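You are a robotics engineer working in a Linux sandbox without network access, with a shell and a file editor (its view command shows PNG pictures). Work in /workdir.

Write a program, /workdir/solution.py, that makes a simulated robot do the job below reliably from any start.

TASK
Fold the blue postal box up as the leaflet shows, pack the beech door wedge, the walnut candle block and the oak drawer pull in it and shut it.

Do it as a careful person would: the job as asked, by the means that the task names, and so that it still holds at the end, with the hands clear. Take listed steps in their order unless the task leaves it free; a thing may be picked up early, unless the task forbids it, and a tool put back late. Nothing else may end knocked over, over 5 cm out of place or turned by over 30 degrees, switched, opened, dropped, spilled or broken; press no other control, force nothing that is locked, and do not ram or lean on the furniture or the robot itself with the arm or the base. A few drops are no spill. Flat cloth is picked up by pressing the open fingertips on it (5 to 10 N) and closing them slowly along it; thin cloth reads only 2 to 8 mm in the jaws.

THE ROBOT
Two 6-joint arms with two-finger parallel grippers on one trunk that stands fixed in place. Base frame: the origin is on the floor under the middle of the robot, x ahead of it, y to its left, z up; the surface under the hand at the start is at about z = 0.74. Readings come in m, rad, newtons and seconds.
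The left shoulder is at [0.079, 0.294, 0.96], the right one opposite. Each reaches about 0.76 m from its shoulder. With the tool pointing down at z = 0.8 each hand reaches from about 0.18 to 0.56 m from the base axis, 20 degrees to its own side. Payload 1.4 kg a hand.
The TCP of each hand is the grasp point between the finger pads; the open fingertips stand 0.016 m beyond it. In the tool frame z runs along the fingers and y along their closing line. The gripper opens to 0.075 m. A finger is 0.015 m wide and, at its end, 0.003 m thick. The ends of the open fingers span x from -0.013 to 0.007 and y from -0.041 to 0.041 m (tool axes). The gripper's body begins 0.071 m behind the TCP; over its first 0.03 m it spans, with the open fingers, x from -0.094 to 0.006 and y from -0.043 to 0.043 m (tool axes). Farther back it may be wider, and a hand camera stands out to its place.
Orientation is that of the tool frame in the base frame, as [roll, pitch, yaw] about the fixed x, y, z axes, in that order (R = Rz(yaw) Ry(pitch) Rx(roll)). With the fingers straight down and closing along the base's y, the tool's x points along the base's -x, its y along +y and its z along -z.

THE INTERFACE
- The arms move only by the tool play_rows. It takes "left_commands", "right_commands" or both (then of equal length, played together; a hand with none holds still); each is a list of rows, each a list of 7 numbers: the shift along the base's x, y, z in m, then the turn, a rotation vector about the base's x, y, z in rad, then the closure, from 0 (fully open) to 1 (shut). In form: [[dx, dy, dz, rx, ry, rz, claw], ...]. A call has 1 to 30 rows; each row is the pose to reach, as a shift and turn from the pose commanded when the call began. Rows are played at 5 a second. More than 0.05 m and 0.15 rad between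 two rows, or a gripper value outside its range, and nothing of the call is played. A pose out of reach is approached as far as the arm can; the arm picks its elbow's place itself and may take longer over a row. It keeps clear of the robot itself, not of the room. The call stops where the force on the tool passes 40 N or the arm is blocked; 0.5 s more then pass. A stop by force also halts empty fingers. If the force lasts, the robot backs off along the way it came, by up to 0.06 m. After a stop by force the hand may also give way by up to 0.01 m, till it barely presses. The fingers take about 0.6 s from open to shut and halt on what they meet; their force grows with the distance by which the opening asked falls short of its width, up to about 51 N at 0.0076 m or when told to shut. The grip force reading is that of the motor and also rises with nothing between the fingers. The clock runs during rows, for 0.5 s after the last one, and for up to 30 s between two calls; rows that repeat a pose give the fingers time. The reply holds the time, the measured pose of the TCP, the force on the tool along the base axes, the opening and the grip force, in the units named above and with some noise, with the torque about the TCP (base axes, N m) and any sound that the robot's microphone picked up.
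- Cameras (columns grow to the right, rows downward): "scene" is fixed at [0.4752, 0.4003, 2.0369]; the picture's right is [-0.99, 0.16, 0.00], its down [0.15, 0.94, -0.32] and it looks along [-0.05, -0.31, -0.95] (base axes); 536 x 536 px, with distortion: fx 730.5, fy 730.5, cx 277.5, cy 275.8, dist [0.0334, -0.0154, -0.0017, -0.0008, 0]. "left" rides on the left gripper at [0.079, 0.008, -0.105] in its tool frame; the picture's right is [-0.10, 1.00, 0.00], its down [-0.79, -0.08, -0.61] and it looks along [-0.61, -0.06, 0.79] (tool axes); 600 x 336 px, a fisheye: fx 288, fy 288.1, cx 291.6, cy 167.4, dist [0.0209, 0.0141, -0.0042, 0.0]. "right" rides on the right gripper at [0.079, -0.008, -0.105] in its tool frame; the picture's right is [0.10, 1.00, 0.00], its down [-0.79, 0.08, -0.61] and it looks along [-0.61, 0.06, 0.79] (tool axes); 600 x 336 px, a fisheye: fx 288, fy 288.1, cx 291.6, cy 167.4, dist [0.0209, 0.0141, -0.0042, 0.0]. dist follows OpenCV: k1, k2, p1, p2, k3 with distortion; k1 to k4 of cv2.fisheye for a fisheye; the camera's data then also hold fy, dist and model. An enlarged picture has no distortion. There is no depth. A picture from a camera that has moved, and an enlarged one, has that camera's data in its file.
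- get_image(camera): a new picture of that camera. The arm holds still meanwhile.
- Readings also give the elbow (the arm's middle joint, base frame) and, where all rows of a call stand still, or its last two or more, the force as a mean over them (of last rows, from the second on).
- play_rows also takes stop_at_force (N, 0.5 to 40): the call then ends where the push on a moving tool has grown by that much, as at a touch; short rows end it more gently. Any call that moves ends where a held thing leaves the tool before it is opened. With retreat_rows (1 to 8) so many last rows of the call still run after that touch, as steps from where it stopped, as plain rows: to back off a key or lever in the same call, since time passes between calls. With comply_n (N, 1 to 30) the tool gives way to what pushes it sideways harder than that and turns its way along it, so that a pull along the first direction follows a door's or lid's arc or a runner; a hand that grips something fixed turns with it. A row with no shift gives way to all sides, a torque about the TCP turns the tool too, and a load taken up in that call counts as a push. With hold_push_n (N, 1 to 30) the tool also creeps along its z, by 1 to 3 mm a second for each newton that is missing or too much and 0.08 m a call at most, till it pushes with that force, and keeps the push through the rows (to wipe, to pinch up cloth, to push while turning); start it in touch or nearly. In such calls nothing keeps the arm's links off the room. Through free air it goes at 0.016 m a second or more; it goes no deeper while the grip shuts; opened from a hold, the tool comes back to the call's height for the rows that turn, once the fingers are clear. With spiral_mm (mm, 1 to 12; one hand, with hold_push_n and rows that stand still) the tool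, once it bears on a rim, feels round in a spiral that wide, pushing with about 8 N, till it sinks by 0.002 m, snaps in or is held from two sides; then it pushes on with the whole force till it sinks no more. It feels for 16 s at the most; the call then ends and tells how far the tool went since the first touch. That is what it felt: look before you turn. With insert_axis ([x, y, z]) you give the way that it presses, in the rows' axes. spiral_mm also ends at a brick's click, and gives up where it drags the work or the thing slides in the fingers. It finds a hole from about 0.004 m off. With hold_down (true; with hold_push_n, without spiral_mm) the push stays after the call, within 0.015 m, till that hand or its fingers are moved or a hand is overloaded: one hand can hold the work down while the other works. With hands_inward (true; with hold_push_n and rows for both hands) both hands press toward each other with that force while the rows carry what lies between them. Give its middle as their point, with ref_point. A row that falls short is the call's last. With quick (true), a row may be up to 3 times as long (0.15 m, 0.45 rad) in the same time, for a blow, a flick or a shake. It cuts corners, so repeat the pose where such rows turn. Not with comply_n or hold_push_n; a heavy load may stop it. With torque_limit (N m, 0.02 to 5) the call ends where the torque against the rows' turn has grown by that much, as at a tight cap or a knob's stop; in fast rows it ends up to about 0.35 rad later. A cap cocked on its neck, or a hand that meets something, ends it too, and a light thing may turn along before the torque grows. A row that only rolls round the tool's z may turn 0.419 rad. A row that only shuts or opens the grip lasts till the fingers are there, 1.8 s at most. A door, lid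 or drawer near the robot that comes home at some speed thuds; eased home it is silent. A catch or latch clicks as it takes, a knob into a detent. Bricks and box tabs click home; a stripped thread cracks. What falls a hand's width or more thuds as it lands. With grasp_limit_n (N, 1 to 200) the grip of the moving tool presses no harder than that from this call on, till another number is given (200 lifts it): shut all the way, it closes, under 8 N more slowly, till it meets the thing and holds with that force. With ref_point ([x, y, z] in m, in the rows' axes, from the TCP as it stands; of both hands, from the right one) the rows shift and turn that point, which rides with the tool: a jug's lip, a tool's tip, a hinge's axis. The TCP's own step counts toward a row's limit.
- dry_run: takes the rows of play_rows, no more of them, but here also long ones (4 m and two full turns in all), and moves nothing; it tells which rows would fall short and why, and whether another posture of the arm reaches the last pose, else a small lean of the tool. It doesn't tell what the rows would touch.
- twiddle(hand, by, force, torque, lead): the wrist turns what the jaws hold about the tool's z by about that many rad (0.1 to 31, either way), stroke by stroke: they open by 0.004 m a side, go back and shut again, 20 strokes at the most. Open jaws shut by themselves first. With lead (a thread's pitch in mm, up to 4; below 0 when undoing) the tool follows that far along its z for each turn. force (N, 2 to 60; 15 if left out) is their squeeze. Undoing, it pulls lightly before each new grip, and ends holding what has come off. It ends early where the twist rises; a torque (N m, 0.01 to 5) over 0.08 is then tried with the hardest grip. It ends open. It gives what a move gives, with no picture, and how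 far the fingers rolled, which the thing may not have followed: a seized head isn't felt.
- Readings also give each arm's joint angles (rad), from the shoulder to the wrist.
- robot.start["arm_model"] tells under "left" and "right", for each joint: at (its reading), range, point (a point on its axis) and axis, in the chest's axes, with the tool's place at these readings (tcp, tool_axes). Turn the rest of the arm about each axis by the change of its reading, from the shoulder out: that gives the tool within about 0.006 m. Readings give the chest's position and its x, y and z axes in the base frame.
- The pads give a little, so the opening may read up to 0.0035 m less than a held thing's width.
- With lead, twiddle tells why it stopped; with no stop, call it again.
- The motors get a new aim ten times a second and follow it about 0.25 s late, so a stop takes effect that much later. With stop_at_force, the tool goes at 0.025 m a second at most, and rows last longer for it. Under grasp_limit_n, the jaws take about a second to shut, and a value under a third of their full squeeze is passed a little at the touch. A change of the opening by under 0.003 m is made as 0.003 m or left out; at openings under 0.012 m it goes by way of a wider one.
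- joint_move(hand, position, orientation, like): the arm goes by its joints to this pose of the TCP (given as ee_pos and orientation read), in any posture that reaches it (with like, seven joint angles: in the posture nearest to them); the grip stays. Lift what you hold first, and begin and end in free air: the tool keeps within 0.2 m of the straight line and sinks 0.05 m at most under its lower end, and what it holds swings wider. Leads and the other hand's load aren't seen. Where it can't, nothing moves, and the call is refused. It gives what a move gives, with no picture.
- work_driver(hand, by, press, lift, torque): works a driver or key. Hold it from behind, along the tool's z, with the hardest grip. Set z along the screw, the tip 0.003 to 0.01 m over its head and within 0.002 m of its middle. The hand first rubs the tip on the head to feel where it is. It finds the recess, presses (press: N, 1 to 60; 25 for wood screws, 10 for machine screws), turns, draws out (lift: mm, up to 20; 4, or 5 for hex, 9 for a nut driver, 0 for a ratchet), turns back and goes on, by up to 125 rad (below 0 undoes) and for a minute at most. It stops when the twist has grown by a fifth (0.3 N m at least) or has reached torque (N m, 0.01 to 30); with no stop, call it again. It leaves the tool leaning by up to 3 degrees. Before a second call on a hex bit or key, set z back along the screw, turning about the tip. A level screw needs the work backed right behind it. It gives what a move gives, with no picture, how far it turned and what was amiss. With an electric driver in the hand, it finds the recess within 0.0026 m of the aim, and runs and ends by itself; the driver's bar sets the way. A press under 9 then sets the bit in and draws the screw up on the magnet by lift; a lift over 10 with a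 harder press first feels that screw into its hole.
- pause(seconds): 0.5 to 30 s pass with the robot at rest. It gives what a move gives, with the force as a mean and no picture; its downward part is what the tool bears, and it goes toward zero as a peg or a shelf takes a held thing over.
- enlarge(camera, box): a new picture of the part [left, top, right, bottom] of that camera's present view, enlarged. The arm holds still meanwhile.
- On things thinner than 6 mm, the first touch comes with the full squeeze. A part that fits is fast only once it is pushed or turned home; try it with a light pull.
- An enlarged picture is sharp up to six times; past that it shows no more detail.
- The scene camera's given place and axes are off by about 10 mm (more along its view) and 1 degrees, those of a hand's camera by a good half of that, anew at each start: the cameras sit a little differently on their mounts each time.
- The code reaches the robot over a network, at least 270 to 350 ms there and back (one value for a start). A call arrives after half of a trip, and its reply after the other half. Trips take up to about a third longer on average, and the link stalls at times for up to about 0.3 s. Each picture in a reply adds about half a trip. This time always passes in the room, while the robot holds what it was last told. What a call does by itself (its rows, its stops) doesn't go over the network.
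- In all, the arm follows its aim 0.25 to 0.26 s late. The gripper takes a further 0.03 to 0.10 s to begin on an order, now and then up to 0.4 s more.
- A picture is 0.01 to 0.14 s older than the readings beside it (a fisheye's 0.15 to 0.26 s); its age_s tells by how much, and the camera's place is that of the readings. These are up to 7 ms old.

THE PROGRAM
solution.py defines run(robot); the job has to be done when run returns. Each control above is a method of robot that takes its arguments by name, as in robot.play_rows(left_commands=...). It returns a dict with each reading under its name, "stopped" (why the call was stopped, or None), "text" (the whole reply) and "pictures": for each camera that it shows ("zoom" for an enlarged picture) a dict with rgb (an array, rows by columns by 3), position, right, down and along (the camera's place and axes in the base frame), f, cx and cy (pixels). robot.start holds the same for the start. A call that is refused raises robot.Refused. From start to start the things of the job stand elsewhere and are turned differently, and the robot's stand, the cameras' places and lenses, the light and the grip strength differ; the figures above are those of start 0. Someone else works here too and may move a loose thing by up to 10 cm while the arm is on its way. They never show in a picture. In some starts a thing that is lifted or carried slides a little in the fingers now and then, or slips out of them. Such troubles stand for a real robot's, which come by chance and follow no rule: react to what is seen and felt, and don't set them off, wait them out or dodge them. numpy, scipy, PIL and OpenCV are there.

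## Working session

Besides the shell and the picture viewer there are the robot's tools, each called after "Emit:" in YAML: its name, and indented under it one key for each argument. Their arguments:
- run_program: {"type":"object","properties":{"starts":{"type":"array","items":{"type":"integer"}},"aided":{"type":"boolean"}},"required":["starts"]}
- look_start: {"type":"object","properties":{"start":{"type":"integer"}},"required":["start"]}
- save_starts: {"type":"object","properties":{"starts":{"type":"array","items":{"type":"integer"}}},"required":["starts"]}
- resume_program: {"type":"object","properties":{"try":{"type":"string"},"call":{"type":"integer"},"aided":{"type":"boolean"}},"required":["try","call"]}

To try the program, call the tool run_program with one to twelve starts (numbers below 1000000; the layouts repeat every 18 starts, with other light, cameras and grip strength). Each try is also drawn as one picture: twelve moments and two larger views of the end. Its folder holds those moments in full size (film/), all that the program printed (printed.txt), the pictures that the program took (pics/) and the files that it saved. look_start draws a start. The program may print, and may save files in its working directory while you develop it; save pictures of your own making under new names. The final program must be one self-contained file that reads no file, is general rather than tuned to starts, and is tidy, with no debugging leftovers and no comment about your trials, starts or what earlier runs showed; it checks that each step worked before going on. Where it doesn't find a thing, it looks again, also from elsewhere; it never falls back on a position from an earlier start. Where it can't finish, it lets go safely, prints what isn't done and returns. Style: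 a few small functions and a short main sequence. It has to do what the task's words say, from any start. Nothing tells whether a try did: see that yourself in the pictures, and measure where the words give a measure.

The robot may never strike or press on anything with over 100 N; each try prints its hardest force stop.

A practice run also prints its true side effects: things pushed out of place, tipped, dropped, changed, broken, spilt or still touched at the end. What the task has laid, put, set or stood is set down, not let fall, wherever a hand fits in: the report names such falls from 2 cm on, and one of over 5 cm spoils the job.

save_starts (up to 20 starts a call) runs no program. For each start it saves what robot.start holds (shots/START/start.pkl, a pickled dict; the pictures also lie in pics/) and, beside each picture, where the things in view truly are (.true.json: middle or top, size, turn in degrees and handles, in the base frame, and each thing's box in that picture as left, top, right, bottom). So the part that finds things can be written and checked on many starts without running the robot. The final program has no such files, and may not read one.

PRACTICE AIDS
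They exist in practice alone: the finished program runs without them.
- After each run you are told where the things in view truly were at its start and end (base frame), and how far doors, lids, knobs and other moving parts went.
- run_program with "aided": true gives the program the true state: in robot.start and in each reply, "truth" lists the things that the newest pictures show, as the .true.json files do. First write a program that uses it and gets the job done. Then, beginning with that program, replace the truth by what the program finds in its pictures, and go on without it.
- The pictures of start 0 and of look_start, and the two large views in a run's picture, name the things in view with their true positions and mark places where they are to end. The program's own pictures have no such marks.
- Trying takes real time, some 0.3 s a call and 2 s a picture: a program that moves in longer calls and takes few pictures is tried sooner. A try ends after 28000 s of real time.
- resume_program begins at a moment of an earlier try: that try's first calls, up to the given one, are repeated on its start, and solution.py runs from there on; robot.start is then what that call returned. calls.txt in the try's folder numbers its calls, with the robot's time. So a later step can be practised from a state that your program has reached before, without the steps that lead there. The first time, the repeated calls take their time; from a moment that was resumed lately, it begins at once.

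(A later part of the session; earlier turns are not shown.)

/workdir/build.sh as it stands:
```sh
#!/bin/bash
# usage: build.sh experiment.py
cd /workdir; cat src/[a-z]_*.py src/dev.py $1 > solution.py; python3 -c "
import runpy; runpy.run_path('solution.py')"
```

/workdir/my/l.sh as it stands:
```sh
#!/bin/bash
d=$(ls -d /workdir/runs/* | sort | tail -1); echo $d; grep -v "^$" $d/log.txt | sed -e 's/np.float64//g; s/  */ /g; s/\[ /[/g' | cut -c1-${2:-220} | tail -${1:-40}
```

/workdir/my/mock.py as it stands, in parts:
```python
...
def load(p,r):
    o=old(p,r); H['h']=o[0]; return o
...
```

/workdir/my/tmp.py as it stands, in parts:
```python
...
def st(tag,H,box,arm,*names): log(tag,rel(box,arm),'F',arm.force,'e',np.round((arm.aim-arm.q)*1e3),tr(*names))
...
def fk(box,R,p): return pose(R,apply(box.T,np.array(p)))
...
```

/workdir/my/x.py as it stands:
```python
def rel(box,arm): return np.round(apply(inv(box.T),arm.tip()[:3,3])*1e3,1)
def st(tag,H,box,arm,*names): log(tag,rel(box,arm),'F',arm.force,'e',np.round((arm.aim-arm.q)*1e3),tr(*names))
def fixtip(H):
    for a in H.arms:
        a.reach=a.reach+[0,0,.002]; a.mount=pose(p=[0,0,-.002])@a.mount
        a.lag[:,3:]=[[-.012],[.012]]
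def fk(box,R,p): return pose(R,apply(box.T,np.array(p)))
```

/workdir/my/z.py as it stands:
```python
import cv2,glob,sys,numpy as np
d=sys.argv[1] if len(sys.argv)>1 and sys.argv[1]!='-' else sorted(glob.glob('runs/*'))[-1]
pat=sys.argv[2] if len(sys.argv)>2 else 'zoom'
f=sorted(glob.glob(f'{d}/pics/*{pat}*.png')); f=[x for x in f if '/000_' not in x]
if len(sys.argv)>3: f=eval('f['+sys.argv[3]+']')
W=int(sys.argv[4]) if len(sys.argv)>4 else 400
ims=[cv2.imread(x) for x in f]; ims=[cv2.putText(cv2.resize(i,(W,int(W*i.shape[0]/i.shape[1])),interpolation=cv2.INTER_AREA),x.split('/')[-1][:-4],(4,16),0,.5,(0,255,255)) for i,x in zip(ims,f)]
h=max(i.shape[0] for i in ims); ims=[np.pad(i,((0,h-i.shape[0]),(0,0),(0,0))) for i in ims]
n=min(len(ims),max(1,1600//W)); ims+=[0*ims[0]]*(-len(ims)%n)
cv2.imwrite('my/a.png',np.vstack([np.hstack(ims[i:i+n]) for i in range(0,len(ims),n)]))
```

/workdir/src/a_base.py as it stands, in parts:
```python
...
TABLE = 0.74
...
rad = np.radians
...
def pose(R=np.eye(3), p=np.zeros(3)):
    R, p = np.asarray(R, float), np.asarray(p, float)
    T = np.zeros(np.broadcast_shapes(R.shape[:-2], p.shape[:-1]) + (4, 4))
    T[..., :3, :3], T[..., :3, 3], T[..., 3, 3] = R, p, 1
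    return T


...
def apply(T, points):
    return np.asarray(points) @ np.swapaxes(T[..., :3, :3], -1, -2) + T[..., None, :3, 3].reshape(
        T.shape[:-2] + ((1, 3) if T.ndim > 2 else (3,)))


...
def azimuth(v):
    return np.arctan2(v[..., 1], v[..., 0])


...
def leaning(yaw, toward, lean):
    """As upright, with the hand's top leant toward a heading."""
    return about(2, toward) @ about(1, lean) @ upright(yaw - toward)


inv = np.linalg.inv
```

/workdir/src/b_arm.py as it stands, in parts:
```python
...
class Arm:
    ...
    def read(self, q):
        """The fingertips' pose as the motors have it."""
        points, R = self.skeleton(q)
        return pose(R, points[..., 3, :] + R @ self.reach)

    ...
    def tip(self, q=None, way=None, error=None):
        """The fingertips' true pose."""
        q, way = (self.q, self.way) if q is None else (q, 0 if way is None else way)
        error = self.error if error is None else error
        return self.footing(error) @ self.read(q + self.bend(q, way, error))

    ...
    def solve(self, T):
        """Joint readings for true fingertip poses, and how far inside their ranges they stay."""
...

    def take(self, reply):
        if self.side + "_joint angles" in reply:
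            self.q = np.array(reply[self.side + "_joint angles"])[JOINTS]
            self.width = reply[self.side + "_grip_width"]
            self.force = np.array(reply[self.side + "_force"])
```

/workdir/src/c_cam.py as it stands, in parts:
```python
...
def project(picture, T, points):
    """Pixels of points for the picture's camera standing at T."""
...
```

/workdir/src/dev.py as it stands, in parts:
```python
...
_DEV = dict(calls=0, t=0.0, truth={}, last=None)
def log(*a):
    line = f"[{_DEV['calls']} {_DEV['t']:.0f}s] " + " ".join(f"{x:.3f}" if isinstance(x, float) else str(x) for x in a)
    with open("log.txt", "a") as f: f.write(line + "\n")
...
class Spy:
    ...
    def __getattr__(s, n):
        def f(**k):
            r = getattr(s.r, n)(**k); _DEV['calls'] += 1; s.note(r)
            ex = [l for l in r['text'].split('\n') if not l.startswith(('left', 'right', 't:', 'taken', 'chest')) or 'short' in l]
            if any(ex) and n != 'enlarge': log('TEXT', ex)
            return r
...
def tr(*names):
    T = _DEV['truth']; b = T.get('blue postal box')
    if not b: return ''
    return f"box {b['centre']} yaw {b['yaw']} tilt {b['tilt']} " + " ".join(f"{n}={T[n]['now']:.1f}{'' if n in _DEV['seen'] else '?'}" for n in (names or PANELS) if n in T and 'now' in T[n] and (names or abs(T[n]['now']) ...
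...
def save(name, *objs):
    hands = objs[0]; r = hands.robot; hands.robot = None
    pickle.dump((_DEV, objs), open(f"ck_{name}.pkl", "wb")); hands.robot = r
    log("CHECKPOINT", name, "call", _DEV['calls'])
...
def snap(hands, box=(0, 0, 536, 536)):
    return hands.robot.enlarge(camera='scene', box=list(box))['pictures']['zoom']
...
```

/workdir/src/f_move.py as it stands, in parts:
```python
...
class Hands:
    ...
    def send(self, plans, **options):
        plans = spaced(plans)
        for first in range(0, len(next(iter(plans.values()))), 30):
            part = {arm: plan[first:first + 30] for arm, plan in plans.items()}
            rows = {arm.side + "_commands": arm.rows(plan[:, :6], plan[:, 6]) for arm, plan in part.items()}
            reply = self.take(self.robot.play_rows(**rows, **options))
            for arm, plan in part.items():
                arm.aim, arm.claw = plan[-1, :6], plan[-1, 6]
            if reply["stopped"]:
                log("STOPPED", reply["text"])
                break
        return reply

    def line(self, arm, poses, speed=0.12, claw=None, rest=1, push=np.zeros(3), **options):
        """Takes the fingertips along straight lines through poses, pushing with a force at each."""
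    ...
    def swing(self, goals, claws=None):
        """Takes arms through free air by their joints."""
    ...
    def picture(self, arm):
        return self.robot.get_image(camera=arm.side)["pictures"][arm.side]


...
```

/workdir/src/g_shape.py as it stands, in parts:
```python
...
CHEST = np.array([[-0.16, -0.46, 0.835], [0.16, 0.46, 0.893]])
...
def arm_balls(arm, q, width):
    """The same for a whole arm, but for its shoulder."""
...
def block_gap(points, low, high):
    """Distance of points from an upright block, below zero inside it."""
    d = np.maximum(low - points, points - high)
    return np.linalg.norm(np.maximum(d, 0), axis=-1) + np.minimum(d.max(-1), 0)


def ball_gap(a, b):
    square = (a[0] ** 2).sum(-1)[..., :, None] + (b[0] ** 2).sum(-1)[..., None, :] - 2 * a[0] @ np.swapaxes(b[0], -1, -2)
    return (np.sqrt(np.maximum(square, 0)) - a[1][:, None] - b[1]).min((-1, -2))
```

View /workdir/my/a.png

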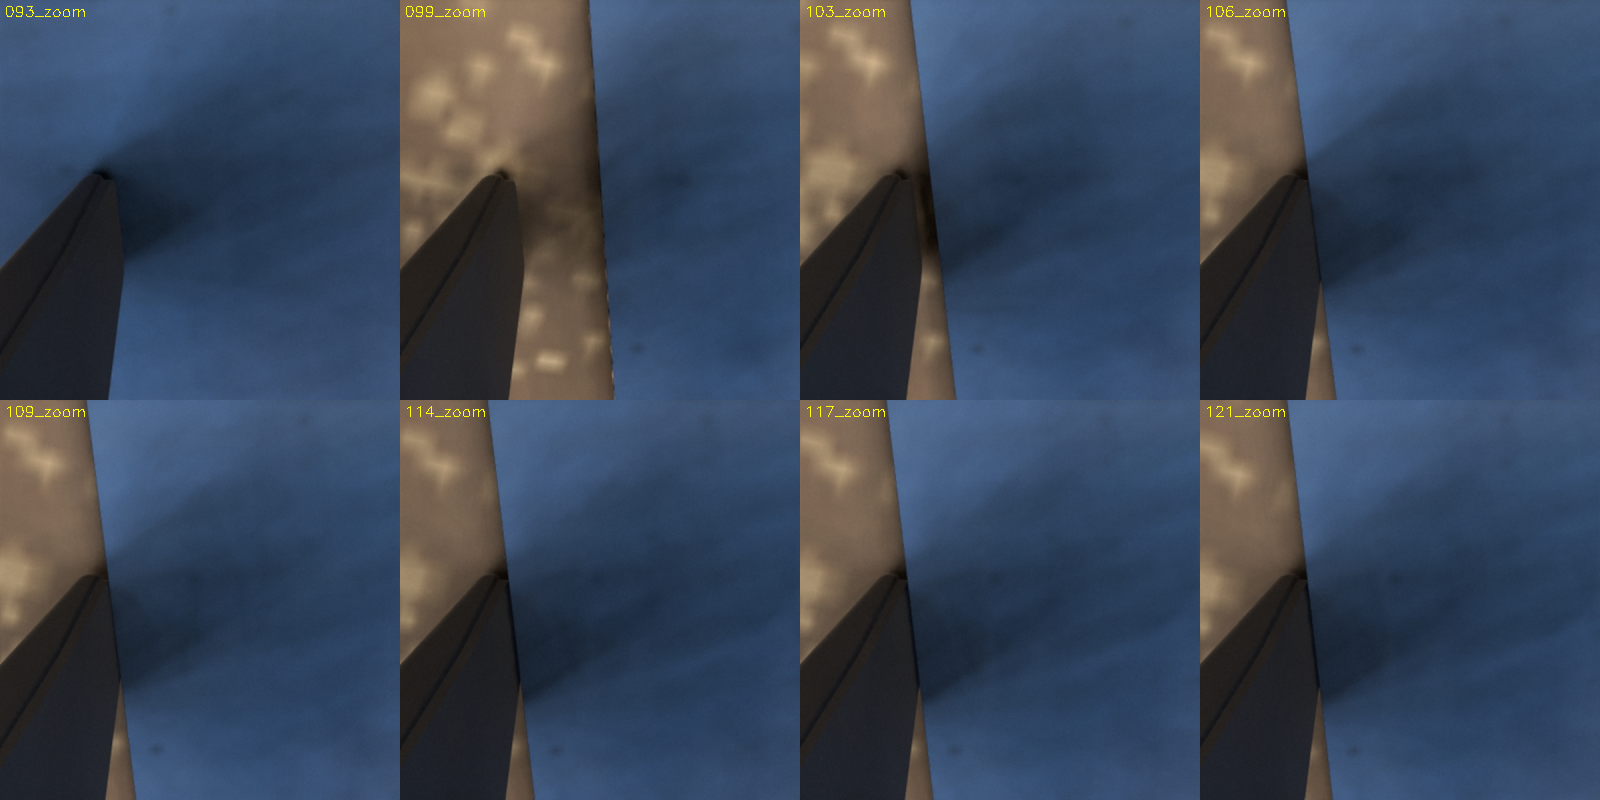

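```bash
cd /workdir; cat > my/e4.py <<'E'
def main(robot):
    H,box=load('/workdir/runs/012_start6/ck_pre.pkl',robot)
    L,R=H.arms; yaw=azimuth(box.T[:3,0]); B=box.T[:3,:3]
    R.lag[:,1]=[-.039,.028]
    F=lambda a,f,t=0:B@(f*np.array([np.cos(rad(a)),0,-np.sin(rad(a))])+t*np.array([np.sin(rad(a)),0,np.cos(rad(a))]))
    Rw=leaning(yaw+np.pi/2,yaw+np.pi,rad(15))
    s=np.sign(Rw[:,1]@-B[:,0]); off=pose(p=[0,-s*.0375,0])
    P=lambda u,z:fk(box,Rw,[u,.04,z])@off
    arc=lambda a,r:P(-.0865-r*np.cos(rad(a)),.002+r*np.sin(rad(a)))
    def S(tag): log(tag,np.round(apply(inv(box.T),(R.tip()@inv(off))[:3,3])*1e3,1),'e',np.round((R.aim-R.q)*1e3),tr('side-'))
    pic=H.picture(R)
    if pic is not None: x,y=project(pic,R.mount,np.array([0,s*.0375,0]))
    else: x=y=0
    Zm=lambda:H.robot.enlarge(camera='right',box=[int(x-40),int(y-40),int(x+40),int(y+40)])
    f=3
    H.line(R,[P(-.1375,.002)],.02,push=F(0,f,-1),rest=3); S(f'pre{f}')
    for a in (5,10,15,20,30,40):
        H.line(R,[arc(a,.051)],.03,push=F(a,f,0),rest=1); S(f'arc {a}')
        if a in (10,20,40): Zm()
    snap(H,(150,230,280,360))
    save('lifted',H,box)
E
cat my/x.py my/e4.py > my/tmp.py; ./build.sh my/tmp.py; python3 my/mock.py 19 | grep -i -E "margin|error|Trace|line"
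```

```text
(no output)
```

Emit:
resume_program:
  try: "012_start6"
  call: 76
  aided: true

```text
start 6: the program ran to its end; ended at 176 s after 12 calls; force stops 0; side effects: post box is still touched; picture: runs/013_start6/film.png
truly, at the start (base frame, m): blue postal box middle [0.357, -0.019, 0.741], turned 153.0 degrees; beech door wedge middle [0.608, 0.043, 0.754], turned 100.0 degrees; blue postal box inside top [0.356, -0.02, 0.743], turned 153.0 degrees; walnut candle block middle [0.675, -0.045, 0.754], turned 155.0 degrees; oak drawer pull middle [0.562, 0.226, 0.754], turned 47.0 degrees; blue postal box right front ear middle [0.305, 0.128, 0.741], turned to -0.0 degrees (shut 90.0, open 0.0); blue postal box front wall middle [0.405, 0.077, 0.741], turned to -0.0 degrees (shut 90.0, open 0.0); blue postal box wall top middle [0.418, 0.103, 0.741], turned to -0.0 degrees (shut 90.0, open 0.0); blue postal box right side middle [0.256, 0.032, 0.741], turned to 0.0 degrees (shut 90.0, open 0.0); blue postal box inner wall middle [0.431, 0.128, 0.741], turned to -0.0 degrees (shut 90.0, open 0.0); blue postal box back wall middle [0.308, -0.115, 0.741], turned to -0.0 degrees (shut 90.0, open 0.0); blue postal box lid middle [0.262, -0.206, 0.741], turned to 0.0 degrees (shut 90.0, open 0.0); blue postal box left back ear middle [0.409, -0.165, 0.741], turned to 0.0 degrees (shut 90.0, open 0.0); blue postal box left lid wing middle [0.352, -0.254, 0.741], turned to 0.0 degrees (shut 90.0, open 0.0); blue postal box right back ear middle [0.209, -0.064, 0.741], turned to 0.0 degrees (shut 90.0, open 0.0); blue postal box right lid wing middle [0.17, -0.163, 0.741], turned to 0.0 degrees (shut 90.0, open 0.0)
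truly, at the end (base frame, m): blue postal box middle [0.357, -0.019, 0.741], turned 153.0 degrees; beech door wedge middle [0.608, 0.043, 0.754], turned 100.0 degrees; blue postal box inside top [0.357, -0.02, 0.743], turned 153.0 degrees; walnut candle block middle [0.675, -0.045, 0.754], turned 155.0 degrees; oak drawer pull middle [0.562, 0.226, 0.754], turned 47.0 degrees; blue postal box right front ear middle [0.306, 0.128, 0.742], turned to 0.1 degrees (shut 90.0, open 0.0); blue postal box right side middle [0.257, 0.032, 0.742], turned to 0.5 degrees (shut 90.0, open 0.0); blue postal box left side middle [0.457, -0.07, 0.742], turned to 0.7 degrees (shut 90.0, open 0.0); blue postal box left back ear middle [0.409, -0.165, 0.742], turned to 0.1 degrees (shut 90.0, open 0.0); blue postal box front wall middle [0.406, 0.077, 0.742], turned to 0.1 degrees (shut 90.0, open 0.0); blue postal box wall top middle [0.419, 0.103, 0.742], turned to -0.0 degrees (shut 90.0, open 0.0); blue postal box back wall middle [0.309, -0.115, 0.742], turned to 0.0 degrees (shut 90.0, open 0.0); blue postal box inner wall middle [0.432, 0.128, 0.742], turned to -0.0 degrees (shut 90.0, open 0.0); blue postal box left front ear middle [0.506, 0.026, 0.742], turned to 0.1 degrees (shut 90.0, open 0.0); blue postal box right back ear middle [0.209, -0.063, 0.742], turned to 0.0 degrees (shut 90.0, open 0.0); blue postal box left lid wing middle [0.352, -0.254, 0.742], turned to 0.0 degrees (shut 90.0, open 0.0)
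truly, parts that move: blue postal box right front ear turns from 90 (shut) to 0 (open) degrees: -0 at the start, -0 to 0.1 on the way, 0.1 at the end; blue postal box front wall turns from 90 (shut) to 0 (open) degrees: -0 at the start, -0 to 0.1 on the way, 0.1 at the end; blue postal box wall top turns from 90 (shut) to 0 (open) degrees: -0 at the start, -0 to -0 on the way, -0 at the end; blue postal box right side turns from 90 (shut) to 0 (open) degrees: 0 at the start, 0 to 0.5 on the way, 0.5 at the end; blue postal box inner wall turns from 90 (shut) to 0 (open) degrees: -0 at the start, -0 to -0 on the way, -0 at the end; blue postal box back wall turns from 90 (shut) to 0 (open) degrees: -0 at the start, -0 to 0.1 on the way, 0 at the end; blue postal box lid turns from 90 (shut) to 0 (open) degrees: 0 at the start, 0 to 0 on the way, 0 at the end; blue postal box left back ear turns from 90 (shut) to 0 (open) degrees: 0 at the start, 0 to 0.1 on the way, 0.1 at the end
```

```bash
cd /workdir; my/l.sh | sed 's/box .* tilt 0//'; python3 my/z.py - zoom -4: 400
```

```text
/workdir/runs/013_start6
[78 164s] pre3 [-136.2 41.4 2.6] e [20. -26. 17. 22. -51. 23.]  side-=-0.0
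[79 166s] arc 5 [-135.8 41.9 4.1] e [21. -33. -23. 60. -53. 24.]  side-=0.9
[80 167s] arc 10 [-135.6 42.2 6.3] e [21. -41. -15. 56. -52. 25.]  side-=3.6
[82 170s] arc 15 [-135.3 41.1 8.6] e [21. -47. -8. 55. -51. 26.]  side-=4.3
[83 171s] arc 20 [-114.9 42.2 17. ] e [4. -31. 4. 21. -9. 13.]  side-=0.7
[85 173s] arc 30 [-113.3 44.2 21.7] e [9. -40. 10. 14. -6. 9.]  side-=0.7
[86 175s] arc 40 [-110.3 42.4 29.6] e [8. -40. 17. 9. -2. 9.]  side-=0.7
[88 175s] CHECKPOINT lifted call 88
```

View /workdir/my/a.png

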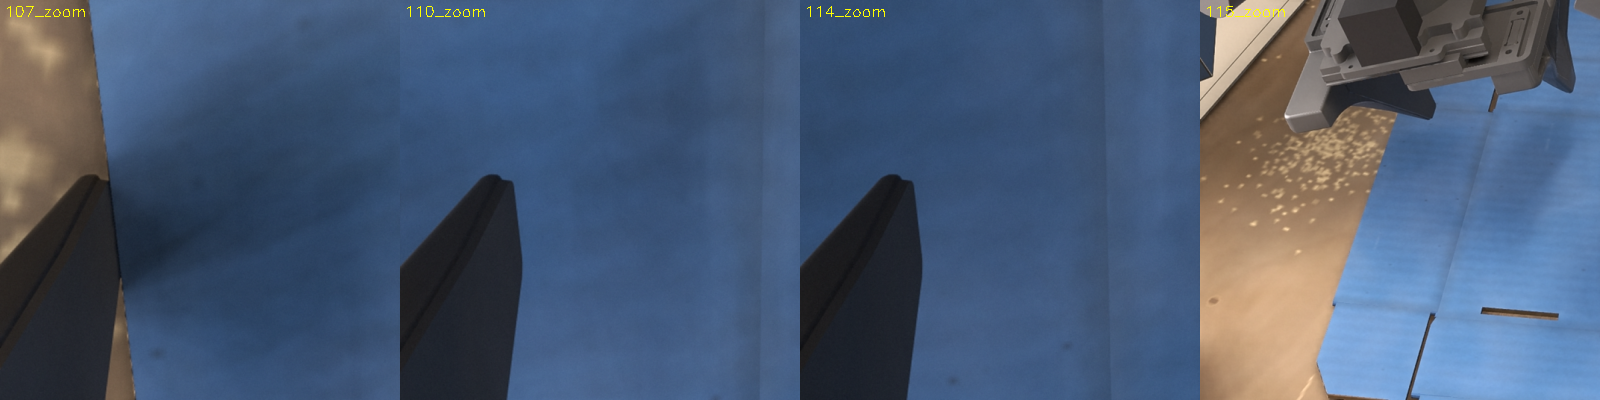

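```bash
cd /workdir; cat > my/e4.py <<'E'
def main(robot):
    H,box=load('/workdir/runs/012_start6/ck_pre.pkl',robot)
    L,R=H.arms; yaw=azimuth(box.T[:3,0]); B=box.T[:3,:3]
    R.lag[:,1]=[-.039,.028]
    F=lambda a,f,t=0:B@(f*np.array([np.cos(rad(a)),0,-np.sin(rad(a))])+t*np.array([np.sin(rad(a)),0,np.cos(rad(a))]))
    for k,(lean,f,speed) in enumerate([(15,3,.1),(15,5,.1),(30,3,.1),(30,5,.1),(40,4,.1)]):
        Rw=leaning(yaw+np.pi/2,yaw+np.pi,rad(lean))
        s=np.sign(Rw[:,1]@-B[:,0]); off=pose(p=[0,-s*.0375,0])
        P=lambda u,z:fk(box,Rw,[u,.04,z])@off
        arc=lambda a,r:P(-.0865-r*np.cos(rad(a)),.002+r*np.sin(rad(a)))
        def S(tag): log(tag,np.round(apply(inv(box.T),(R.tip()@inv(off))[:3,3])*1e3,1),'e',np.round((R.aim-R.q)*1e3),tr('side-'))
        log('TRIAL',lean,f,speed,R.solve(P(-.147,0))[1])
        if k: 
            H.line(R,[pose(p=[0,0,.005])@R.tip(),P(-.147,.03),P(-.147,.002)],.08,push=[[0,0,0],[0,0,0],[0,0,-1.5]]); S('down')
        H.line(R,[P(-.1375,.002)],.02,push=F(0,f,-2),rest=3); S(f'pre{f}')
        A=(1,10,20,30)
        H.line(R,[arc(a,.051) for a in A],speed,push=[F(a,f,1) for a in A],rest=1); S(f'arc')
        if _DEV['truth']['side-']['now']>10: break
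    snap(H,(150,230,280,360))
    save('lifted',H,box)
E
cat my/x.py my/e4.py > my/tmp.py; ./build.sh my/tmp.py; python3 my/mock.py 29 | grep -i -E "margin|error|Trace|line|TRIAL"
```

```text
Traceback (most recent call last):
  File "solution.py", line 627, in run
  File "solution.py", line 650, in main
    H.line(R,[pose(p=[0,0,.005])@R.tip(),P(-.147,.03),P(-.147,.002)],.08,push=[[0,0,0],[0,0,0],[0,0,-1.5]]); S('down')
  File "solution.py", line 483, in line
[76 162s] TRIAL 15 3 0.100 0.391
[78 4s] TRIAL 15 5 0.100 0.391
[81 9s] TRIAL 30 3 0.100 -0.404
[81 9s] Traceback (most recent call last):
  File "solution.py", line 627, in run
  File "solution.py", line 650, in main
    H.line(R,[pose(p=[0,0,.005])@R.tip(),P(-.147,.03),P(-.147,.002)],.08,push=[[0,0,0],[0,0,0],[0,0,-1.5]]); S('down')
  File "solution.py", line 483, in line
```

```bash
cd /workdir; sed -i 's/\[(15,3,.1),(15,5,.1),(30,3,.1),(30,5,.1),(40,4,.1)\]/[(15,3,.1),(15,4.5,.1),(15,6,.1),(20,9,.1)]/' my/e4.py; cat my/x.py my/e4.py > my/tmp.py; ./build.sh my/tmp.py; python3 my/mock.py 29 | grep -i -E "margin|error|Trace|line|TRIAL"
```

```text
[76 162s] TRIAL 15 3 0.100 0.391
[78 4s] TRIAL 15 4.500 0.100 0.391
[81 9s] TRIAL 15 6 0.100 0.391
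[84 15s] TRIAL 20 9 0.100 0.254
```

Emit:
resume_program:
  try: "012_start6"
  call: 76
  aided: true

```text
start 6: the program ran to its end; ended at 184 s after 12 calls; force stops 1, the hardest at 40 N; side effects: post box is still touched; post box left side is still touched; picture: runs/014_start6/film.png
truly, at the start (base frame, m): blue postal box middle [0.357, -0.019, 0.741], turned 153.0 degrees; beech door wedge middle [0.608, 0.043, 0.754], turned 100.0 degrees; blue postal box inside top [0.356, -0.02, 0.743], turned 153.0 degrees; walnut candle block middle [0.675, -0.045, 0.754], turned 155.0 degrees; oak drawer pull middle [0.562, 0.226, 0.754], turned 47.0 degrees; blue postal box right front ear middle [0.305, 0.128, 0.741], turned to -0.0 degrees (shut 90.0, open 0.0); blue postal box front wall middle [0.405, 0.077, 0.741], turned to -0.0 degrees (shut 90.0, open 0.0); blue postal box wall top middle [0.418, 0.103, 0.741], turned to -0.0 degrees (shut 90.0, open 0.0); blue postal box right side middle [0.256, 0.032, 0.741], turned to 0.0 degrees (shut 90.0, open 0.0); blue postal box inner wall middle [0.431, 0.128, 0.741], turned to -0.0 degrees (shut 90.0, open 0.0); blue postal box back wall middle [0.308, -0.115, 0.741], turned to -0.0 degrees (shut 90.0, open 0.0); blue postal box lid middle [0.262, -0.206, 0.741], turned to 0.0 degrees (shut 90.0, open 0.0); blue postal box left back ear middle [0.409, -0.165, 0.741], turned to 0.0 degrees (shut 90.0, open 0.0); blue postal box left lid wing middle [0.352, -0.254, 0.741], turned to 0.0 degrees (shut 90.0, open 0.0); blue postal box right back ear middle [0.209, -0.064, 0.741], turned to 0.0 degrees (shut 90.0, open 0.0); blue postal box right lid wing middle [0.17, -0.163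, 0.741], turned to 0.0 degrees (shut 90.0, open 0.0)
truly, at the end (base frame, m): blue postal box middle [0.346, -0.021, 0.742], turned 148.0 degrees; beech door wedge middle [0.608, 0.043, 0.754], turned 100.0 degrees; blue postal box inside top [0.345, -0.022, 0.743], turned 148.0 degrees; walnut candle block middle [0.675, -0.045, 0.754], turned 155.0 degrees; oak drawer pull middle [0.562, 0.226, 0.754], turned 47.0 degrees; blue postal box left side middle [0.442, -0.08, 0.742], turned to -0.0 degrees (shut 90.0, open 0.0); blue postal box right front ear middle [0.308, 0.129, 0.742], turned to 0.1 degrees (shut 90.0, open 0.0); blue postal box right side middle [0.251, 0.038, 0.742], turned to 1.3 degrees (shut 90.0, open 0.0); blue postal box left back ear middle [0.385, -0.171, 0.742], turned to 0.0 degrees (shut 90.0, open 0.0); blue postal box front wall middle [0.403, 0.07, 0.742], turned to 0.3 degrees (shut 90.0, open 0.0); blue postal box wall top middle [0.418, 0.095, 0.742], turned to -0.0 degrees (shut 90.0, open 0.0); blue postal box inner wall middle [0.433, 0.119, 0.742], turned to -0.0 degrees (shut 90.0, open 0.0); blue postal box left front ear middle [0.498, 0.011, 0.742], turned to 0.0 degrees (shut 90.0, open 0.0); blue postal box back wall middle [0.29, -0.112, 0.742], turned to -0.0 degrees (shut 90.0, open 0.0); blue postal box right back ear middle [0.195, -0.052, 0.742], turned to 0.0 degrees (shut 90.0, open 0.0); blue postal box left lid wing middle [0.32, -0.255, 0.742], turned to 0.0 degrees (shut 90.0, open 0.0)
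truly, parts that move: blue postal box right front ear turns from 90 (shut) to 0 (open) degrees: -0 at the start, -0 to 0.1 on the way, 0.1 at the end; blue postal box front wall turns from 90 (shut) to 0 (open) degrees: -0 at the start, -0 to 0.3 on the way, 0.3 at the end; blue postal box wall top turns from 90 (shut) to 0 (open) degrees: -0 at the start, -0 to -0 on the way, -0 at the end; blue postal box right side turns from 90 (shut) to 0 (open) degrees: 0 at the start, 0 to 1.3 on the way, 1.3 at the end; blue postal box inner wall turns from 90 (shut) to 0 (open) degrees: -0 at the start, -0 to -0 on the way, -0 at the end; blue postal box back wall turns from 90 (shut) to 0 (open) degrees: -0 at the start, -0 to -0 on the way, -0 at the end; blue postal box lid turns from 90 (shut) to 0 (open) degrees: 0 at the start, 0 to 0 on the way, 0 at the end; blue postal box left back ear turns from 90 (shut) to 0 (open) degrees: 0 at the start, 0 to 0.1 on the way, 0 at the end
```

```bash
cd /workdir; my/l.sh | sed 's/box .* tilt 0//'
```

```text
/workdir/runs/014_start6
left_grip_width: 0.0
left_grasp_force: 0.0
left_joint angles: [0.661, 0.483, 0.0, 2.204, 0.077, 1.319, -0.089]
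left_elbow: [0.1731, 0.212, 1.194]
right_ee_pos: [0.4173, -0.09, 0.7913]
right_orientation: [2.835, 0.031, -2.115]
right_force: [-2.6, 0.1, 0.3]
right_torque: [0.0, 0.13, -0.03]
right_grip_width: 0.0745
right_grasp_force: 0.0
right_joint angles: [0.476, 1.005, 0.0, 1.115, 1.157, 1.293, -0.572]
right_elbow: [0.2761, -0.1881, 1.101]
right joints allow a turn about the tool's z of: [2.793, -1.396]
chest position: [0.0001, 0.0001, 0.9599]
chest axes: [[1.0, 0.0, 0.0], [0.0, 1.0, 0.0], [0.0, 0.0, 1.0]]
stops so far: 1, the hardest at 40 N
stopped in row 3 (left hand): the force on the tool passed its limit at 40 N (the readings are from after the stop); the commanded pose is now the measured one
[78 166s] arc [-125. 39.2 25.3] e [17. -28. 5. 64. -38. 12.]  side-=0.5
[78 166s] TRIAL 15 4.500 0.100 0.391
[79 168s] TEXT ['stops so far: 1, the hardest at 40 N']
[79 168s] down [-175.3 39.7 0.6] e [22. 14. 59. 5. -30. 5.]  side-=0.5
[80 170s] TEXT ['stops so far: 1, the hardest at 40 N']
[80 170s] pre4.5 [-170.8 40.4 0.9] e [60. -39. 62. 85. -135. 47.]  side-=0.5
[81 171s] TEXT ['stops so far: 1, the hardest at 40 N']
[81 171s] arc [-135.6 42.6 3.1] e [35. -85. 35. 102. -81. 40.]  side-=0.4
[81 171s] TRIAL 15 6 0.100 0.391
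[82 174s] TEXT ['stops so far: 1, the hardest at 40 N']
[82 174s] down [-172.8 38.5 0.7] e [24. 9. 70. -7. -35. 5.]  side-=0.4
[83 176s] TEXT ['stops so far: 1, the hardest at 40 N']
[83 176s] pre6 [-167.1 39.2 0.6] e [65. -36. 66. 103. -140. 52.]  side-=0.4
[84 177s] TEXT ['stops so far: 1, the hardest at 40 N']
[84 177s] arc [-133.8 42.5 2.7] e [40. -80. 38. 115. -90. 44.]  side-=0.1
[84 177s] TRIAL 20 9 0.100 0.254
[85 180s] TEXT ['stops so far: 1, the hardest at 40 N']
[85 180s] down [-170.9 36.4 1.1] e [17. 14. 67. -1. -35. -8.]  side-=0.1
[86 182s] TEXT ['stops so far: 1, the hardest at 40 N']
[86 182s] pre9 [-140.8 35. 1.9] e [54. -30. 72. 103. -110. 37.]  side-=0.1
[87 183s] TEXT ['stops so far: 1, the hardest at 40 N']
[87 183s] arc [-125.3 44.4 3.1] e [52. -79. 61. 106. -87. 39.]  side-=-0.0
[88 183s] CHECKPOINT lifted call 88
```

```bash
cd /workdir; python3 - <<'E'
p='src/f_move.py'; s=open(p).read()
s=s.replace('''                log("STOPPED", reply["text"])
                break''','''                log("STOPPED", reply["stopped"])
                for arm in self.arms:
                    arm.rest()
                break''')
open(p,'w').write(s)
p='src/b_arm.py'; s=open(p).read()
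s=s.replace('''    def take(self, reply):''','''    def rest(self):
        """After a stop the motors aim at where the joints are."""
        self.aim, self.goal, self.push = self.q.copy(), self.q.copy(), np.zeros(3)

    def take(self, reply):''')
open(p,'w').write(s)
p='src/dev.py'; s=open(p).read()
s=s.replace("if not l.startswith(('left', 'right', 't:', 'taken', 'chest'))","if not l.startswith(('left', 'right', 't:', 'taken', 'chest', 'stops so'))")
open(p,'w').write(s)
p='my/e4.py'; s=open(p).read()
s=s.replace("    R.lag[:,1]","    st('holder',H,box,L); H.line(L,[L.tip(L.goal)],push=[0,0,-6]); st('holder',H,box,L)\n    R.lag[:,1]")
s=s.replace("tr('side-'))","L.force,tr('side-'))")
open(p,'w').write(s)
E
cat my/x.py my/e4.py > my/tmp.py; ./build.sh my/tmp.py; python3 my/mock.py 29 | grep -i -E "margin|error|Trace|line|TRIAL"
```

```text
[77 1s] TRIAL 15 3 0.100 0.391
[79 5s] TRIAL 15 4.500 0.100 0.391
[82 10s] TRIAL 15 6 0.100 0.391
[85 16s] TRIAL 20 9 0.100 0.254
```

Emit:
resume_program:
  try: "012_start6"
  call: 76
  aided: true

```text
start 6: the program ran to its end; ended at 185 s after 13 calls; force stops 0; side effects: post box is still touched; picture: runs/015_start6/film.png
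truly, at the start (base frame, m): blue postal box middle [0.357, -0.019, 0.741], turned 153.0 degrees; beech door wedge middle [0.608, 0.043, 0.754], turned 100.0 degrees; blue postal box inside top [0.356, -0.02, 0.743], turned 153.0 degrees; walnut candle block middle [0.675, -0.045, 0.754], turned 155.0 degrees; oak drawer pull middle [0.562, 0.226, 0.754], turned 47.0 degrees; blue postal box right front ear middle [0.305, 0.128, 0.741], turned to -0.0 degrees (shut 90.0, open 0.0); blue postal box front wall middle [0.405, 0.077, 0.741], turned to -0.0 degrees (shut 90.0, open 0.0); blue postal box wall top middle [0.418, 0.103, 0.741], turned to -0.0 degrees (shut 90.0, open 0.0); blue postal box right side middle [0.256, 0.032, 0.741], turned to 0.0 degrees (shut 90.0, open 0.0); blue postal box inner wall middle [0.431, 0.128, 0.741], turned to -0.0 degrees (shut 90.0, open 0.0); blue postal box back wall middle [0.308, -0.115, 0.741], turned to -0.0 degrees (shut 90.0, open 0.0); blue postal box lid middle [0.262, -0.206, 0.741], turned to 0.0 degrees (shut 90.0, open 0.0); blue postal box left back ear middle [0.409, -0.165, 0.741], turned to 0.0 degrees (shut 90.0, open 0.0); blue postal box left lid wing middle [0.352, -0.254, 0.741], turned to 0.0 degrees (shut 90.0, open 0.0); blue postal box right back ear middle [0.209, -0.064, 0.741], turned to 0.0 degrees (shut 90.0, open 0.0); blue postal box right lid wing middle [0.17, -0.163, 0.741], turned to 0.0 degrees (shut 90.0, open 0.0)
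truly, at the end (base frame, m): blue postal box middle [0.347, -0.022, 0.741], turned 148.0 degrees; beech door wedge middle [0.608, 0.043, 0.754], turned 100.0 degrees; blue postal box inside top [0.346, -0.024, 0.743], turned 148.0 degrees; walnut candle block middle [0.675, -0.045, 0.754], turned 155.0 degrees; oak drawer pull middle [0.562, 0.226, 0.754], turned 47.0 degrees; blue postal box right front ear middle [0.31, 0.128, 0.742], turned to 0.1 degrees (shut 90.0, open 0.0); blue postal box right side middle [0.252, 0.037, 0.742], turned to 1.0 degrees (shut 90.0, open 0.0); blue postal box left side middle [0.442, -0.082, 0.742], turned to 1.2 degrees (shut 90.0, open 0.0); blue postal box front wall middle [0.404, 0.068, 0.742], turned to 0.4 degrees (shut 90.0, open 0.0); blue postal box left back ear middle [0.385, -0.172, 0.742], turned to 0.0 degrees (shut 90.0, open 0.0); blue postal box wall top middle [0.42, 0.093, 0.742], turned to -0.1 degrees (shut 90.0, open 0.0); blue postal box back wall middle [0.29, -0.113, 0.742], turned to 0.0 degrees (shut 90.0, open 0.0); blue postal box inner wall middle [0.435, 0.117, 0.742], turned to -0.1 degrees (shut 90.0, open 0.0); blue postal box left front ear middle [0.499, 0.009, 0.742], turned to 0.0 degrees (shut 90.0, open 0.0); blue postal box right back ear middle [0.196, -0.053, 0.742], turned to 0.0 degrees (shut 90.0, open 0.0); blue postal box left lid wing middle [0.32, -0.256, 0.742], turned to 0.5 degrees (shut 90.0, open 0.0)
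truly, parts that move: blue postal box right front ear turns from 90 (shut) to 0 (open) degrees: -0 at the start, -0 to 0.1 on the way, 0.1 at the end; blue postal box front wall turns from 90 (shut) to 0 (open) degrees: -0 at the start, -0 to 0.9 on the way, 0.4 at the end; blue postal box wall top turns from 90 (shut) to 0 (open) degrees: -0 at the start, -0.1 to -0 on the way, -0.1 at the end; blue postal box right side turns from 90 (shut) to 0 (open) degrees: 0 at the start, 0 to 3.8 on the way, 1 at the end; blue postal box inner wall turns from 90 (shut) to 0 (open) degrees: -0 at the start, -0.1 to -0 on the way, -0.1 at the end; blue postal box back wall turns from 90 (shut) to 0 (open) degrees: -0 at the start, -0 to 1.2 on the way, 0 at the end; blue postal box lid turns from 90 (shut) to 0 (open) degrees: 0 at the start, 0 to 0 on the way, 0 at the end; blue postal box left back ear turns from 90 (shut) to 0 (open) degrees: 0 at the start, 0 to 0.1 on the way, 0 at the end
```

```bash
cd /workdir; my/l.sh
```

```text
/workdir/runs/015_start6
[76 162s] holder [73.2 -51.3 3.5] F [-1.7 2.6 21.3] e [-2. 82. 42. -5. 40. -16.] box [0.357, -0.019, 0.741] yaw 153.0 tilt 0 
[77 163s] holder [73.2 -51.3 3.5] F [-2.5 4.2 18.9] e [-2. 64. 31. -31. 27. -13.] box [0.357, -0.019, 0.741] yaw 153.0 tilt 0 
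[77 163s] TRIAL 15 3 0.100 0.391
[78 165s] pre3 [-135.8 40.8 2.6] e [18. -18. 15. 20. -50. 22.] [-4.1 3.8 18.8] box [0.357, -0.019, 0.741] yaw 153.0 tilt 0 side-=-0.0
[79 167s] arc [-110.3 41.2 28.6] e [1. -28. 10. 18. -16. 12.] [-3.1 3.9 17.9] box [0.357, -0.019, 0.741] yaw 153.0 tilt 0 side-=0.5
[79 167s] TRIAL 15 4.500 0.100 0.391
[80 169s] down [-146.2 42. 1.6] e [-8. 31. 21. -34. 12. -14.] [-2.4 2.1 18.2] box [0.357, -0.019, 0.741] yaw 153.0 tilt 0 side-=0.5
[81 171s] pre4.5 [-135.3 41.2 2.6] e [25. -23. 30. 31. -71. 26.] [-3.5 3.6 18.1] box [0.357, -0.019, 0.741] yaw 153.0 tilt 0 side-=0.4
[82 173s] arc [-133. 43.1 22.1] e [35. -33. 16. 80. -73. 33.] [-3. 4.4 20.2] box [0.356, -0.019, 0.747] yaw 153.0 tilt 4 side-=6.1
[82 173s] TRIAL 15 6 0.100 0.391
[83 175s] down [-146.8 41.8 2.5] e [-8. 37. 14. -28. 10. -13.] [-1.9 2.5 17.6] box [0.356, -0.02, 0.741] yaw 152.0 tilt 0 side-=0.2
[84 177s] pre6 [-133.5 43.6 2.5] e [33. -11. 15. 61. -89. 29.] [-2.7 2.9 18.8] box [0.356, -0.02, 0.741] yaw 152.0 tilt 0 side-=0.0
[85 178s] arc [-129.5 48. 20.2] e [41. -31. 14. 83. -88. 34.] [-1.7 3.5 20.6] box [0.353, -0.02, 0.746] yaw 151.0 tilt 3 side-=6.1
[85 178s] TRIAL 20 9 0.100 0.254
[86 181s] down [-148.1 42.9 2.5] e [-4. 37. 13. -29. -14. -14.] [-1.2 2.3 17.1] box [0.353, -0.021, 0.741] yaw 151.0 tilt 0 side-=0.3
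[87 183s] pre9 [-125.9 48.2 2.8] e [42. -8. 15. 82. -118. 30.] [-1.4 3.4 19.5] box [0.35, -0.022, 0.742] yaw 149.0 tilt 0 side-=-0.0
[88 184s] arc [-77.6 48.1 20.8] e [-2. -39. 14. 15. -14. 9.] [-1.7 1.4 17.9] box [0.347, -0.022, 0.741] yaw 148.0 tilt 0 side-=1.2
[89 184s] CHECKPOINT lifted call 89
```

```bash
cd /workdir; cat >> my/x.py <<'E'
def best_hold(H,a,p,other,qs,width,extra=None):
    yaw,tw,ln=np.meshgrid(np.arange(0,6.28,.26),np.arange(0,6.28,.39),rad([10,25,40,50]))
    Rs=leaning(yaw.ravel(),tw.ravel(),ln.ravel()); q,m=a.solve(pose(Rs,p)); ok=m>.15; q,Rs,ln=q[ok],Rs[ok],ln.ravel()[ok]
    b=arm_balls(a,q,0); g=np.minimum((block_gap(b[0],*CHEST)-b[1]).min(-1),(b[0][...,2]-b[1]-TABLE)[:,np.r_[10:23,33:len(b[1])]].min(-1)+.01)
    for qq in qs:
        o=arm_balls(other,qq,width); g=np.minimum(g,ball_gap(b,(o[0][None],o[1])))
    k=np.argmax(np.minimum(g,.03)-.01*ln); log('hold gap',g[k],q[k],np.degrees(ln[k])); return Rs[k]
E
cat > my/e4.py <<'E'
def main(robot):
    H,box=load('/workdir/runs/012_start6/ck_pre.pkl',robot)
    L,R=H.arms; yaw=azimuth(box.T[:3,0]); B=box.T[:3,:3]
    R.lag[:,1]=[-.039,.028]
    F=lambda a,f,t=0:B@(f*np.array([np.cos(rad(a)),0,-np.sin(rad(a))])+t*np.array([np.sin(rad(a)),0,np.cos(rad(a))]))
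    Rw=leaning(yaw+np.pi/2,yaw+np.pi,rad(15))
    s=np.sign(Rw[:,1]@-B[:,0]); off=pose(p=[0,-s*.0375,0])
    P=lambda u,z:fk(box,Rw,[u,.06,z])@off
    arc=lambda a,r:P(-.0865-r*np.cos(rad(a)),.002+r*np.sin(rad(a)))
    def S(tag): log(tag,np.round(apply(inv(box.T),(R.tip()@inv(off))[:3,3])*1e3,1),'e',np.round((R.aim-R.q)*1e3),L.force,tr('side-','front ear-','back ear-'))
    hp=[-.02,-.068,.002]
    Rh=best_hold(H,L,apply(box.T,np.array(hp)),R,[R.solve(arc(a,.045))[0] for a in (0,60,100,140)],.075)
    H.line(R,[P(-.147,.02),P(-.147,.002)],.08,push=[[0,0,0],[0,0,-1.5]]); S('down')
    H.line(L,[pose(p=[0,0,.05])@L.tip()]); H.swing({L:L.solve(fk(box,Rh,np.add(hp,[0,0,.04])))[0]})
    H.line(L,[fk(box,Rh,hp)]*2,.05,push=[[0,0,0],[0,0,-9]],rest=2); st('holder',H,box,L)
    f=5
    H.line(R,[P(-.1375,.002)],.02,push=F(0,f,-2),rest=3); S(f'pre{f}')
    save('pre',H,box)
    A=(1,10,20,30,45)
    H.line(R,[arc(a,.051) for a in A],.1,push=[F(a,f,1) for a in A],rest=1); S(f'arc')
    snap(H,(150,230,280,360))
    H.line(R,[arc(60,.040)],.05,push=F(60,0,1)); S('60')
    save('lifted',H,box)
    def test(a):
        H.line(R,[arc(x,.04) for x in np.linspace(60,a,4)],.05,push=F(a,0,1)); S(f'at {a}')
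        snap(H,(150,230,280,360))
        H.line(R,[arc(x,.04) for x in np.linspace(a,20,5)],.05); S(f'back from {a}')
        H.take(H.robot.pause(seconds=3)); S('later')
    for a in (90,115): test(a)
E
cat my/x.py my/e4.py > my/tmp.py; ./build.sh my/tmp.py; python3 my/mock.py 29 | grep -i -E "margin|error|Trace|line|TRIAL|gap"
```

```text
[76 162s] hold gap 0.032 [0.486 1.174 0.993 1.075 1.163 0.19 ] 25.000
```

Emit:
resume_program:
  try: "012_start6"
  call: 76
  aided: true

```text
start 6: the program ran to its end; ended at 196 s after 16 calls; force stops 0; side effects: post box is still touched; picture: runs/016_start6/film.png
truly, at the start (base frame, m): blue postal box middle [0.357, -0.019, 0.741], turned 153.0 degrees; beech door wedge middle [0.608, 0.043, 0.754], turned 100.0 degrees; blue postal box inside top [0.356, -0.02, 0.743], turned 153.0 degrees; walnut candle block middle [0.675, -0.045, 0.754], turned 155.0 degrees; oak drawer pull middle [0.562, 0.226, 0.754], turned 47.0 degrees; blue postal box right front ear middle [0.305, 0.128, 0.741], turned to -0.0 degrees (shut 90.0, open 0.0); blue postal box front wall middle [0.405, 0.077, 0.741], turned to -0.0 degrees (shut 90.0, open 0.0); blue postal box wall top middle [0.418, 0.103, 0.741], turned to -0.0 degrees (shut 90.0, open 0.0); blue postal box right side middle [0.256, 0.032, 0.741], turned to 0.0 degrees (shut 90.0, open 0.0); blue postal box inner wall middle [0.431, 0.128, 0.741], turned to -0.0 degrees (shut 90.0, open 0.0); blue postal box back wall middle [0.308, -0.115, 0.741], turned to -0.0 degrees (shut 90.0, open 0.0); blue postal box lid middle [0.262, -0.206, 0.741], turned to 0.0 degrees (shut 90.0, open 0.0); blue postal box left back ear middle [0.409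, -0.165, 0.741], turned to 0.0 degrees (shut 90.0, open 0.0); blue postal box left lid wing middle [0.352, -0.254, 0.741], turned to 0.0 degrees (shut 90.0, open 0.0); blue postal box right back ear middle [0.209, -0.064, 0.741], turned to 0.0 degrees (shut 90.0, open 0.0); blue postal box right lid wing middle [0.17, -0.163, 0.741], turned to 0.0 degrees (shut 90.0, open 0.0)
truly, at the end (base frame, m): blue postal box middle [0.352, -0.013, 0.742], turned 150.0 degrees; beech door wedge middle [0.608, 0.043, 0.754], turned 100.0 degrees; blue postal box inside top [0.351, -0.015, 0.743], turned 150.0 degrees; walnut candle block middle [0.675, -0.045, 0.754], turned 155.0 degrees; oak drawer pull middle [0.562, 0.226, 0.754], turned 47.0 degrees; blue postal box front wall middle [0.406, 0.079, 0.742], turned to 0.4 degrees (shut 90.0, open 0.0); blue postal box left back ear middle [0.395, -0.162, 0.742], turned to 0.1 degrees (shut 90.0, open 0.0); blue postal box wall top middle [0.421, 0.104, 0.742], turned to -0.0 degrees (shut 90.0, open 0.0); blue postal box left side middle [0.449, -0.07, 0.742], turned to 0.7 degrees (shut 90.0, open 0.0); blue postal box inner wall middle [0.435, 0.129, 0.742], turned to -0.0 degrees (shut 90.0, open 0.0); blue postal box left front ear middle [0.503, 0.023, 0.742], turned to 0.1 degrees (shut 90.0, open 0.0); blue postal box back wall middle [0.298, -0.106, 0.742], turned to -0.2 degrees (shut 90.0, open 0.0); blue postal box right front ear middle [0.309, 0.136, 0.742], turned to 0.4 degrees (shut 90.0, open 0.0); blue postal box right side middle [0.255, 0.043, 0.742], turned to 0.1 degrees (shut 90.0, open 0.0); blue postal box left lid wing middle [0.332, -0.248, 0.742], turned to 0.0 degrees (shut 90.0, open 0.0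); blue postal box lid middle [0.246, -0.194, 0.742], turned to 0.1 degrees (shut 90.0, open 0.0)
truly, parts that move: blue postal box right front ear turns from 90 (shut) to 0 (open) degrees: -0 at the start, -0 to 0.4 on the way, 0.4 at the end; blue postal box front wall turns from 90 (shut) to 0 (open) degrees: -0 at the start, -0 to 0.4 on the way, 0.4 at the end; blue postal box wall top turns from 90 (shut) to 0 (open) degrees: -0 at the start, -0 to -0 on the way, -0 at the end; blue postal box right side turns from 90 (shut) to 0 (open) degrees: 0 at the start, 0 to 0.1 on the way, 0.1 at the end; blue postal box inner wall turns from 90 (shut) to 0 (open) degrees: -0 at the start, -0 to -0 on the way, -0 at the end; blue postal box back wall turns from 90 (shut) to 0 (open) degrees: -0 at the start, -0.3 to -0 on the way, -0.2 at the end; blue postal box lid turns from 90 (shut) to 0 (open) degrees: 0 at the start, 0 to 0.2 on the way, 0.1 at the end; blue postal box left back ear turns from 90 (shut) to 0 (open) degrees: 0 at the start, 0 to 0.1 on the way, 0.1 at the end
```

```bash
cd /workdir; my/l.sh; python3 my/z.py - zoom -3: 520
```

```text
/workdir/runs/016_start6
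[76 162s] hold gap 0.032 [0.486 1.174 0.993 1.075 1.163 0.19 ] 25.000
[77 164s] down [-146.7 63.2 2. ] e [-6. 36. 11. -28. 10. -14.] [-0.8 2.2 20.8] box [0.357, -0.019, 0.741] yaw 153.0 tilt 0 side-=-0.0 front ear-=0.1 back ear-=0.1
[80 171s] holder [-17.6 -68.6 3.1] F [0.2 -0.3 12.6] e [-7. 81. 25. -73. 61. -1.] box [0.357, -0.018, 0.741] yaw 153.0 tilt 0 
[81 173s] pre5 [-131.9 64.4 2.8] e [25. -18. 22. 35. -76. 23.] [0.2 0.3 13.7] box [0.356, -0.017, 0.741] yaw 152.0 tilt 0 side-=0.3 front ear-=0.1 back ear-=0.1
[81 173s] CHECKPOINT pre call 81
[82 175s] arc [-96.1 64.3 33.1] e [3. -36. 21. 7. -12. 12.] [0.4 0.3 12.4] box [0.352, -0.013, 0.742] yaw 150.0 tilt 0 side-=0.7 front ear-=0.1 back ear-=0.1
[84 177s] 60 [-98.1 58.5 40. ] e [11. -35. 18. -17. 15. 10.] [0.4 -0.1 13.8] box [0.352, -0.013, 0.742] yaw 150.0 tilt 0 side-=0.7 front ear-=0.1 back ear-=0.1
[84 177s] CHECKPOINT lifted call 84
[85 179s] at 90 [-77.4 59.9 43.7] e [9. -29. 5. -7. 8. 9.] [0.5 0.2 11.9] box [0.352, -0.013, 0.742] yaw 150.0 tilt 0 side-=0.7 front ear-=0.1 back ear-=0.1
[87 182s] back from 90 [-123.8 60.4 14.5] e [-9. 25. -20. -12. 11. -8.] [0.2 0.9 13.5] box [0.352, -0.013, 0.742] yaw 150.0 tilt 0 side-=0.7 front ear-=0.1 back ear-=0.1
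[88 186s] later [-124.8 59.6 14.7] e [-9. 25. -18. -10. 9. -8.] [0.1 0.8 12.8] box [0.352, -0.013, 0.742] yaw 150.0 tilt 0 side-=0.7 front ear-=0.1 back ear-=0.1
[89 188s] at 115 [-65.1 62.5 37.8] e [9. -37. 12. -14. -14. 12.] [-2. 2. 12.6] box [0.352, -0.013, 0.742] yaw 150.0 tilt 0 side-=0.7 front ear-=0.1 back ear-=0.1
[91 192s] back from 115 [-123.6 60.6 15.3] e [-9. 28. -22. -12. 11. -12.] [-2.8 1.6 13.3] box [0.352, -0.013, 0.742] yaw 150.0 tilt 0 side-=0.7 front ear-=0.1 back ear-=0.1
[92 196s] later [-124.1 59.9 14.8] e [-9. 26. -20. -10. 11. -12.] [-3.2 1. 13.2] box [0.352, -0.013, 0.742] yaw 150.0 tilt 0 side-=0.7 front ear-=0.1 back ear-=0.1
```

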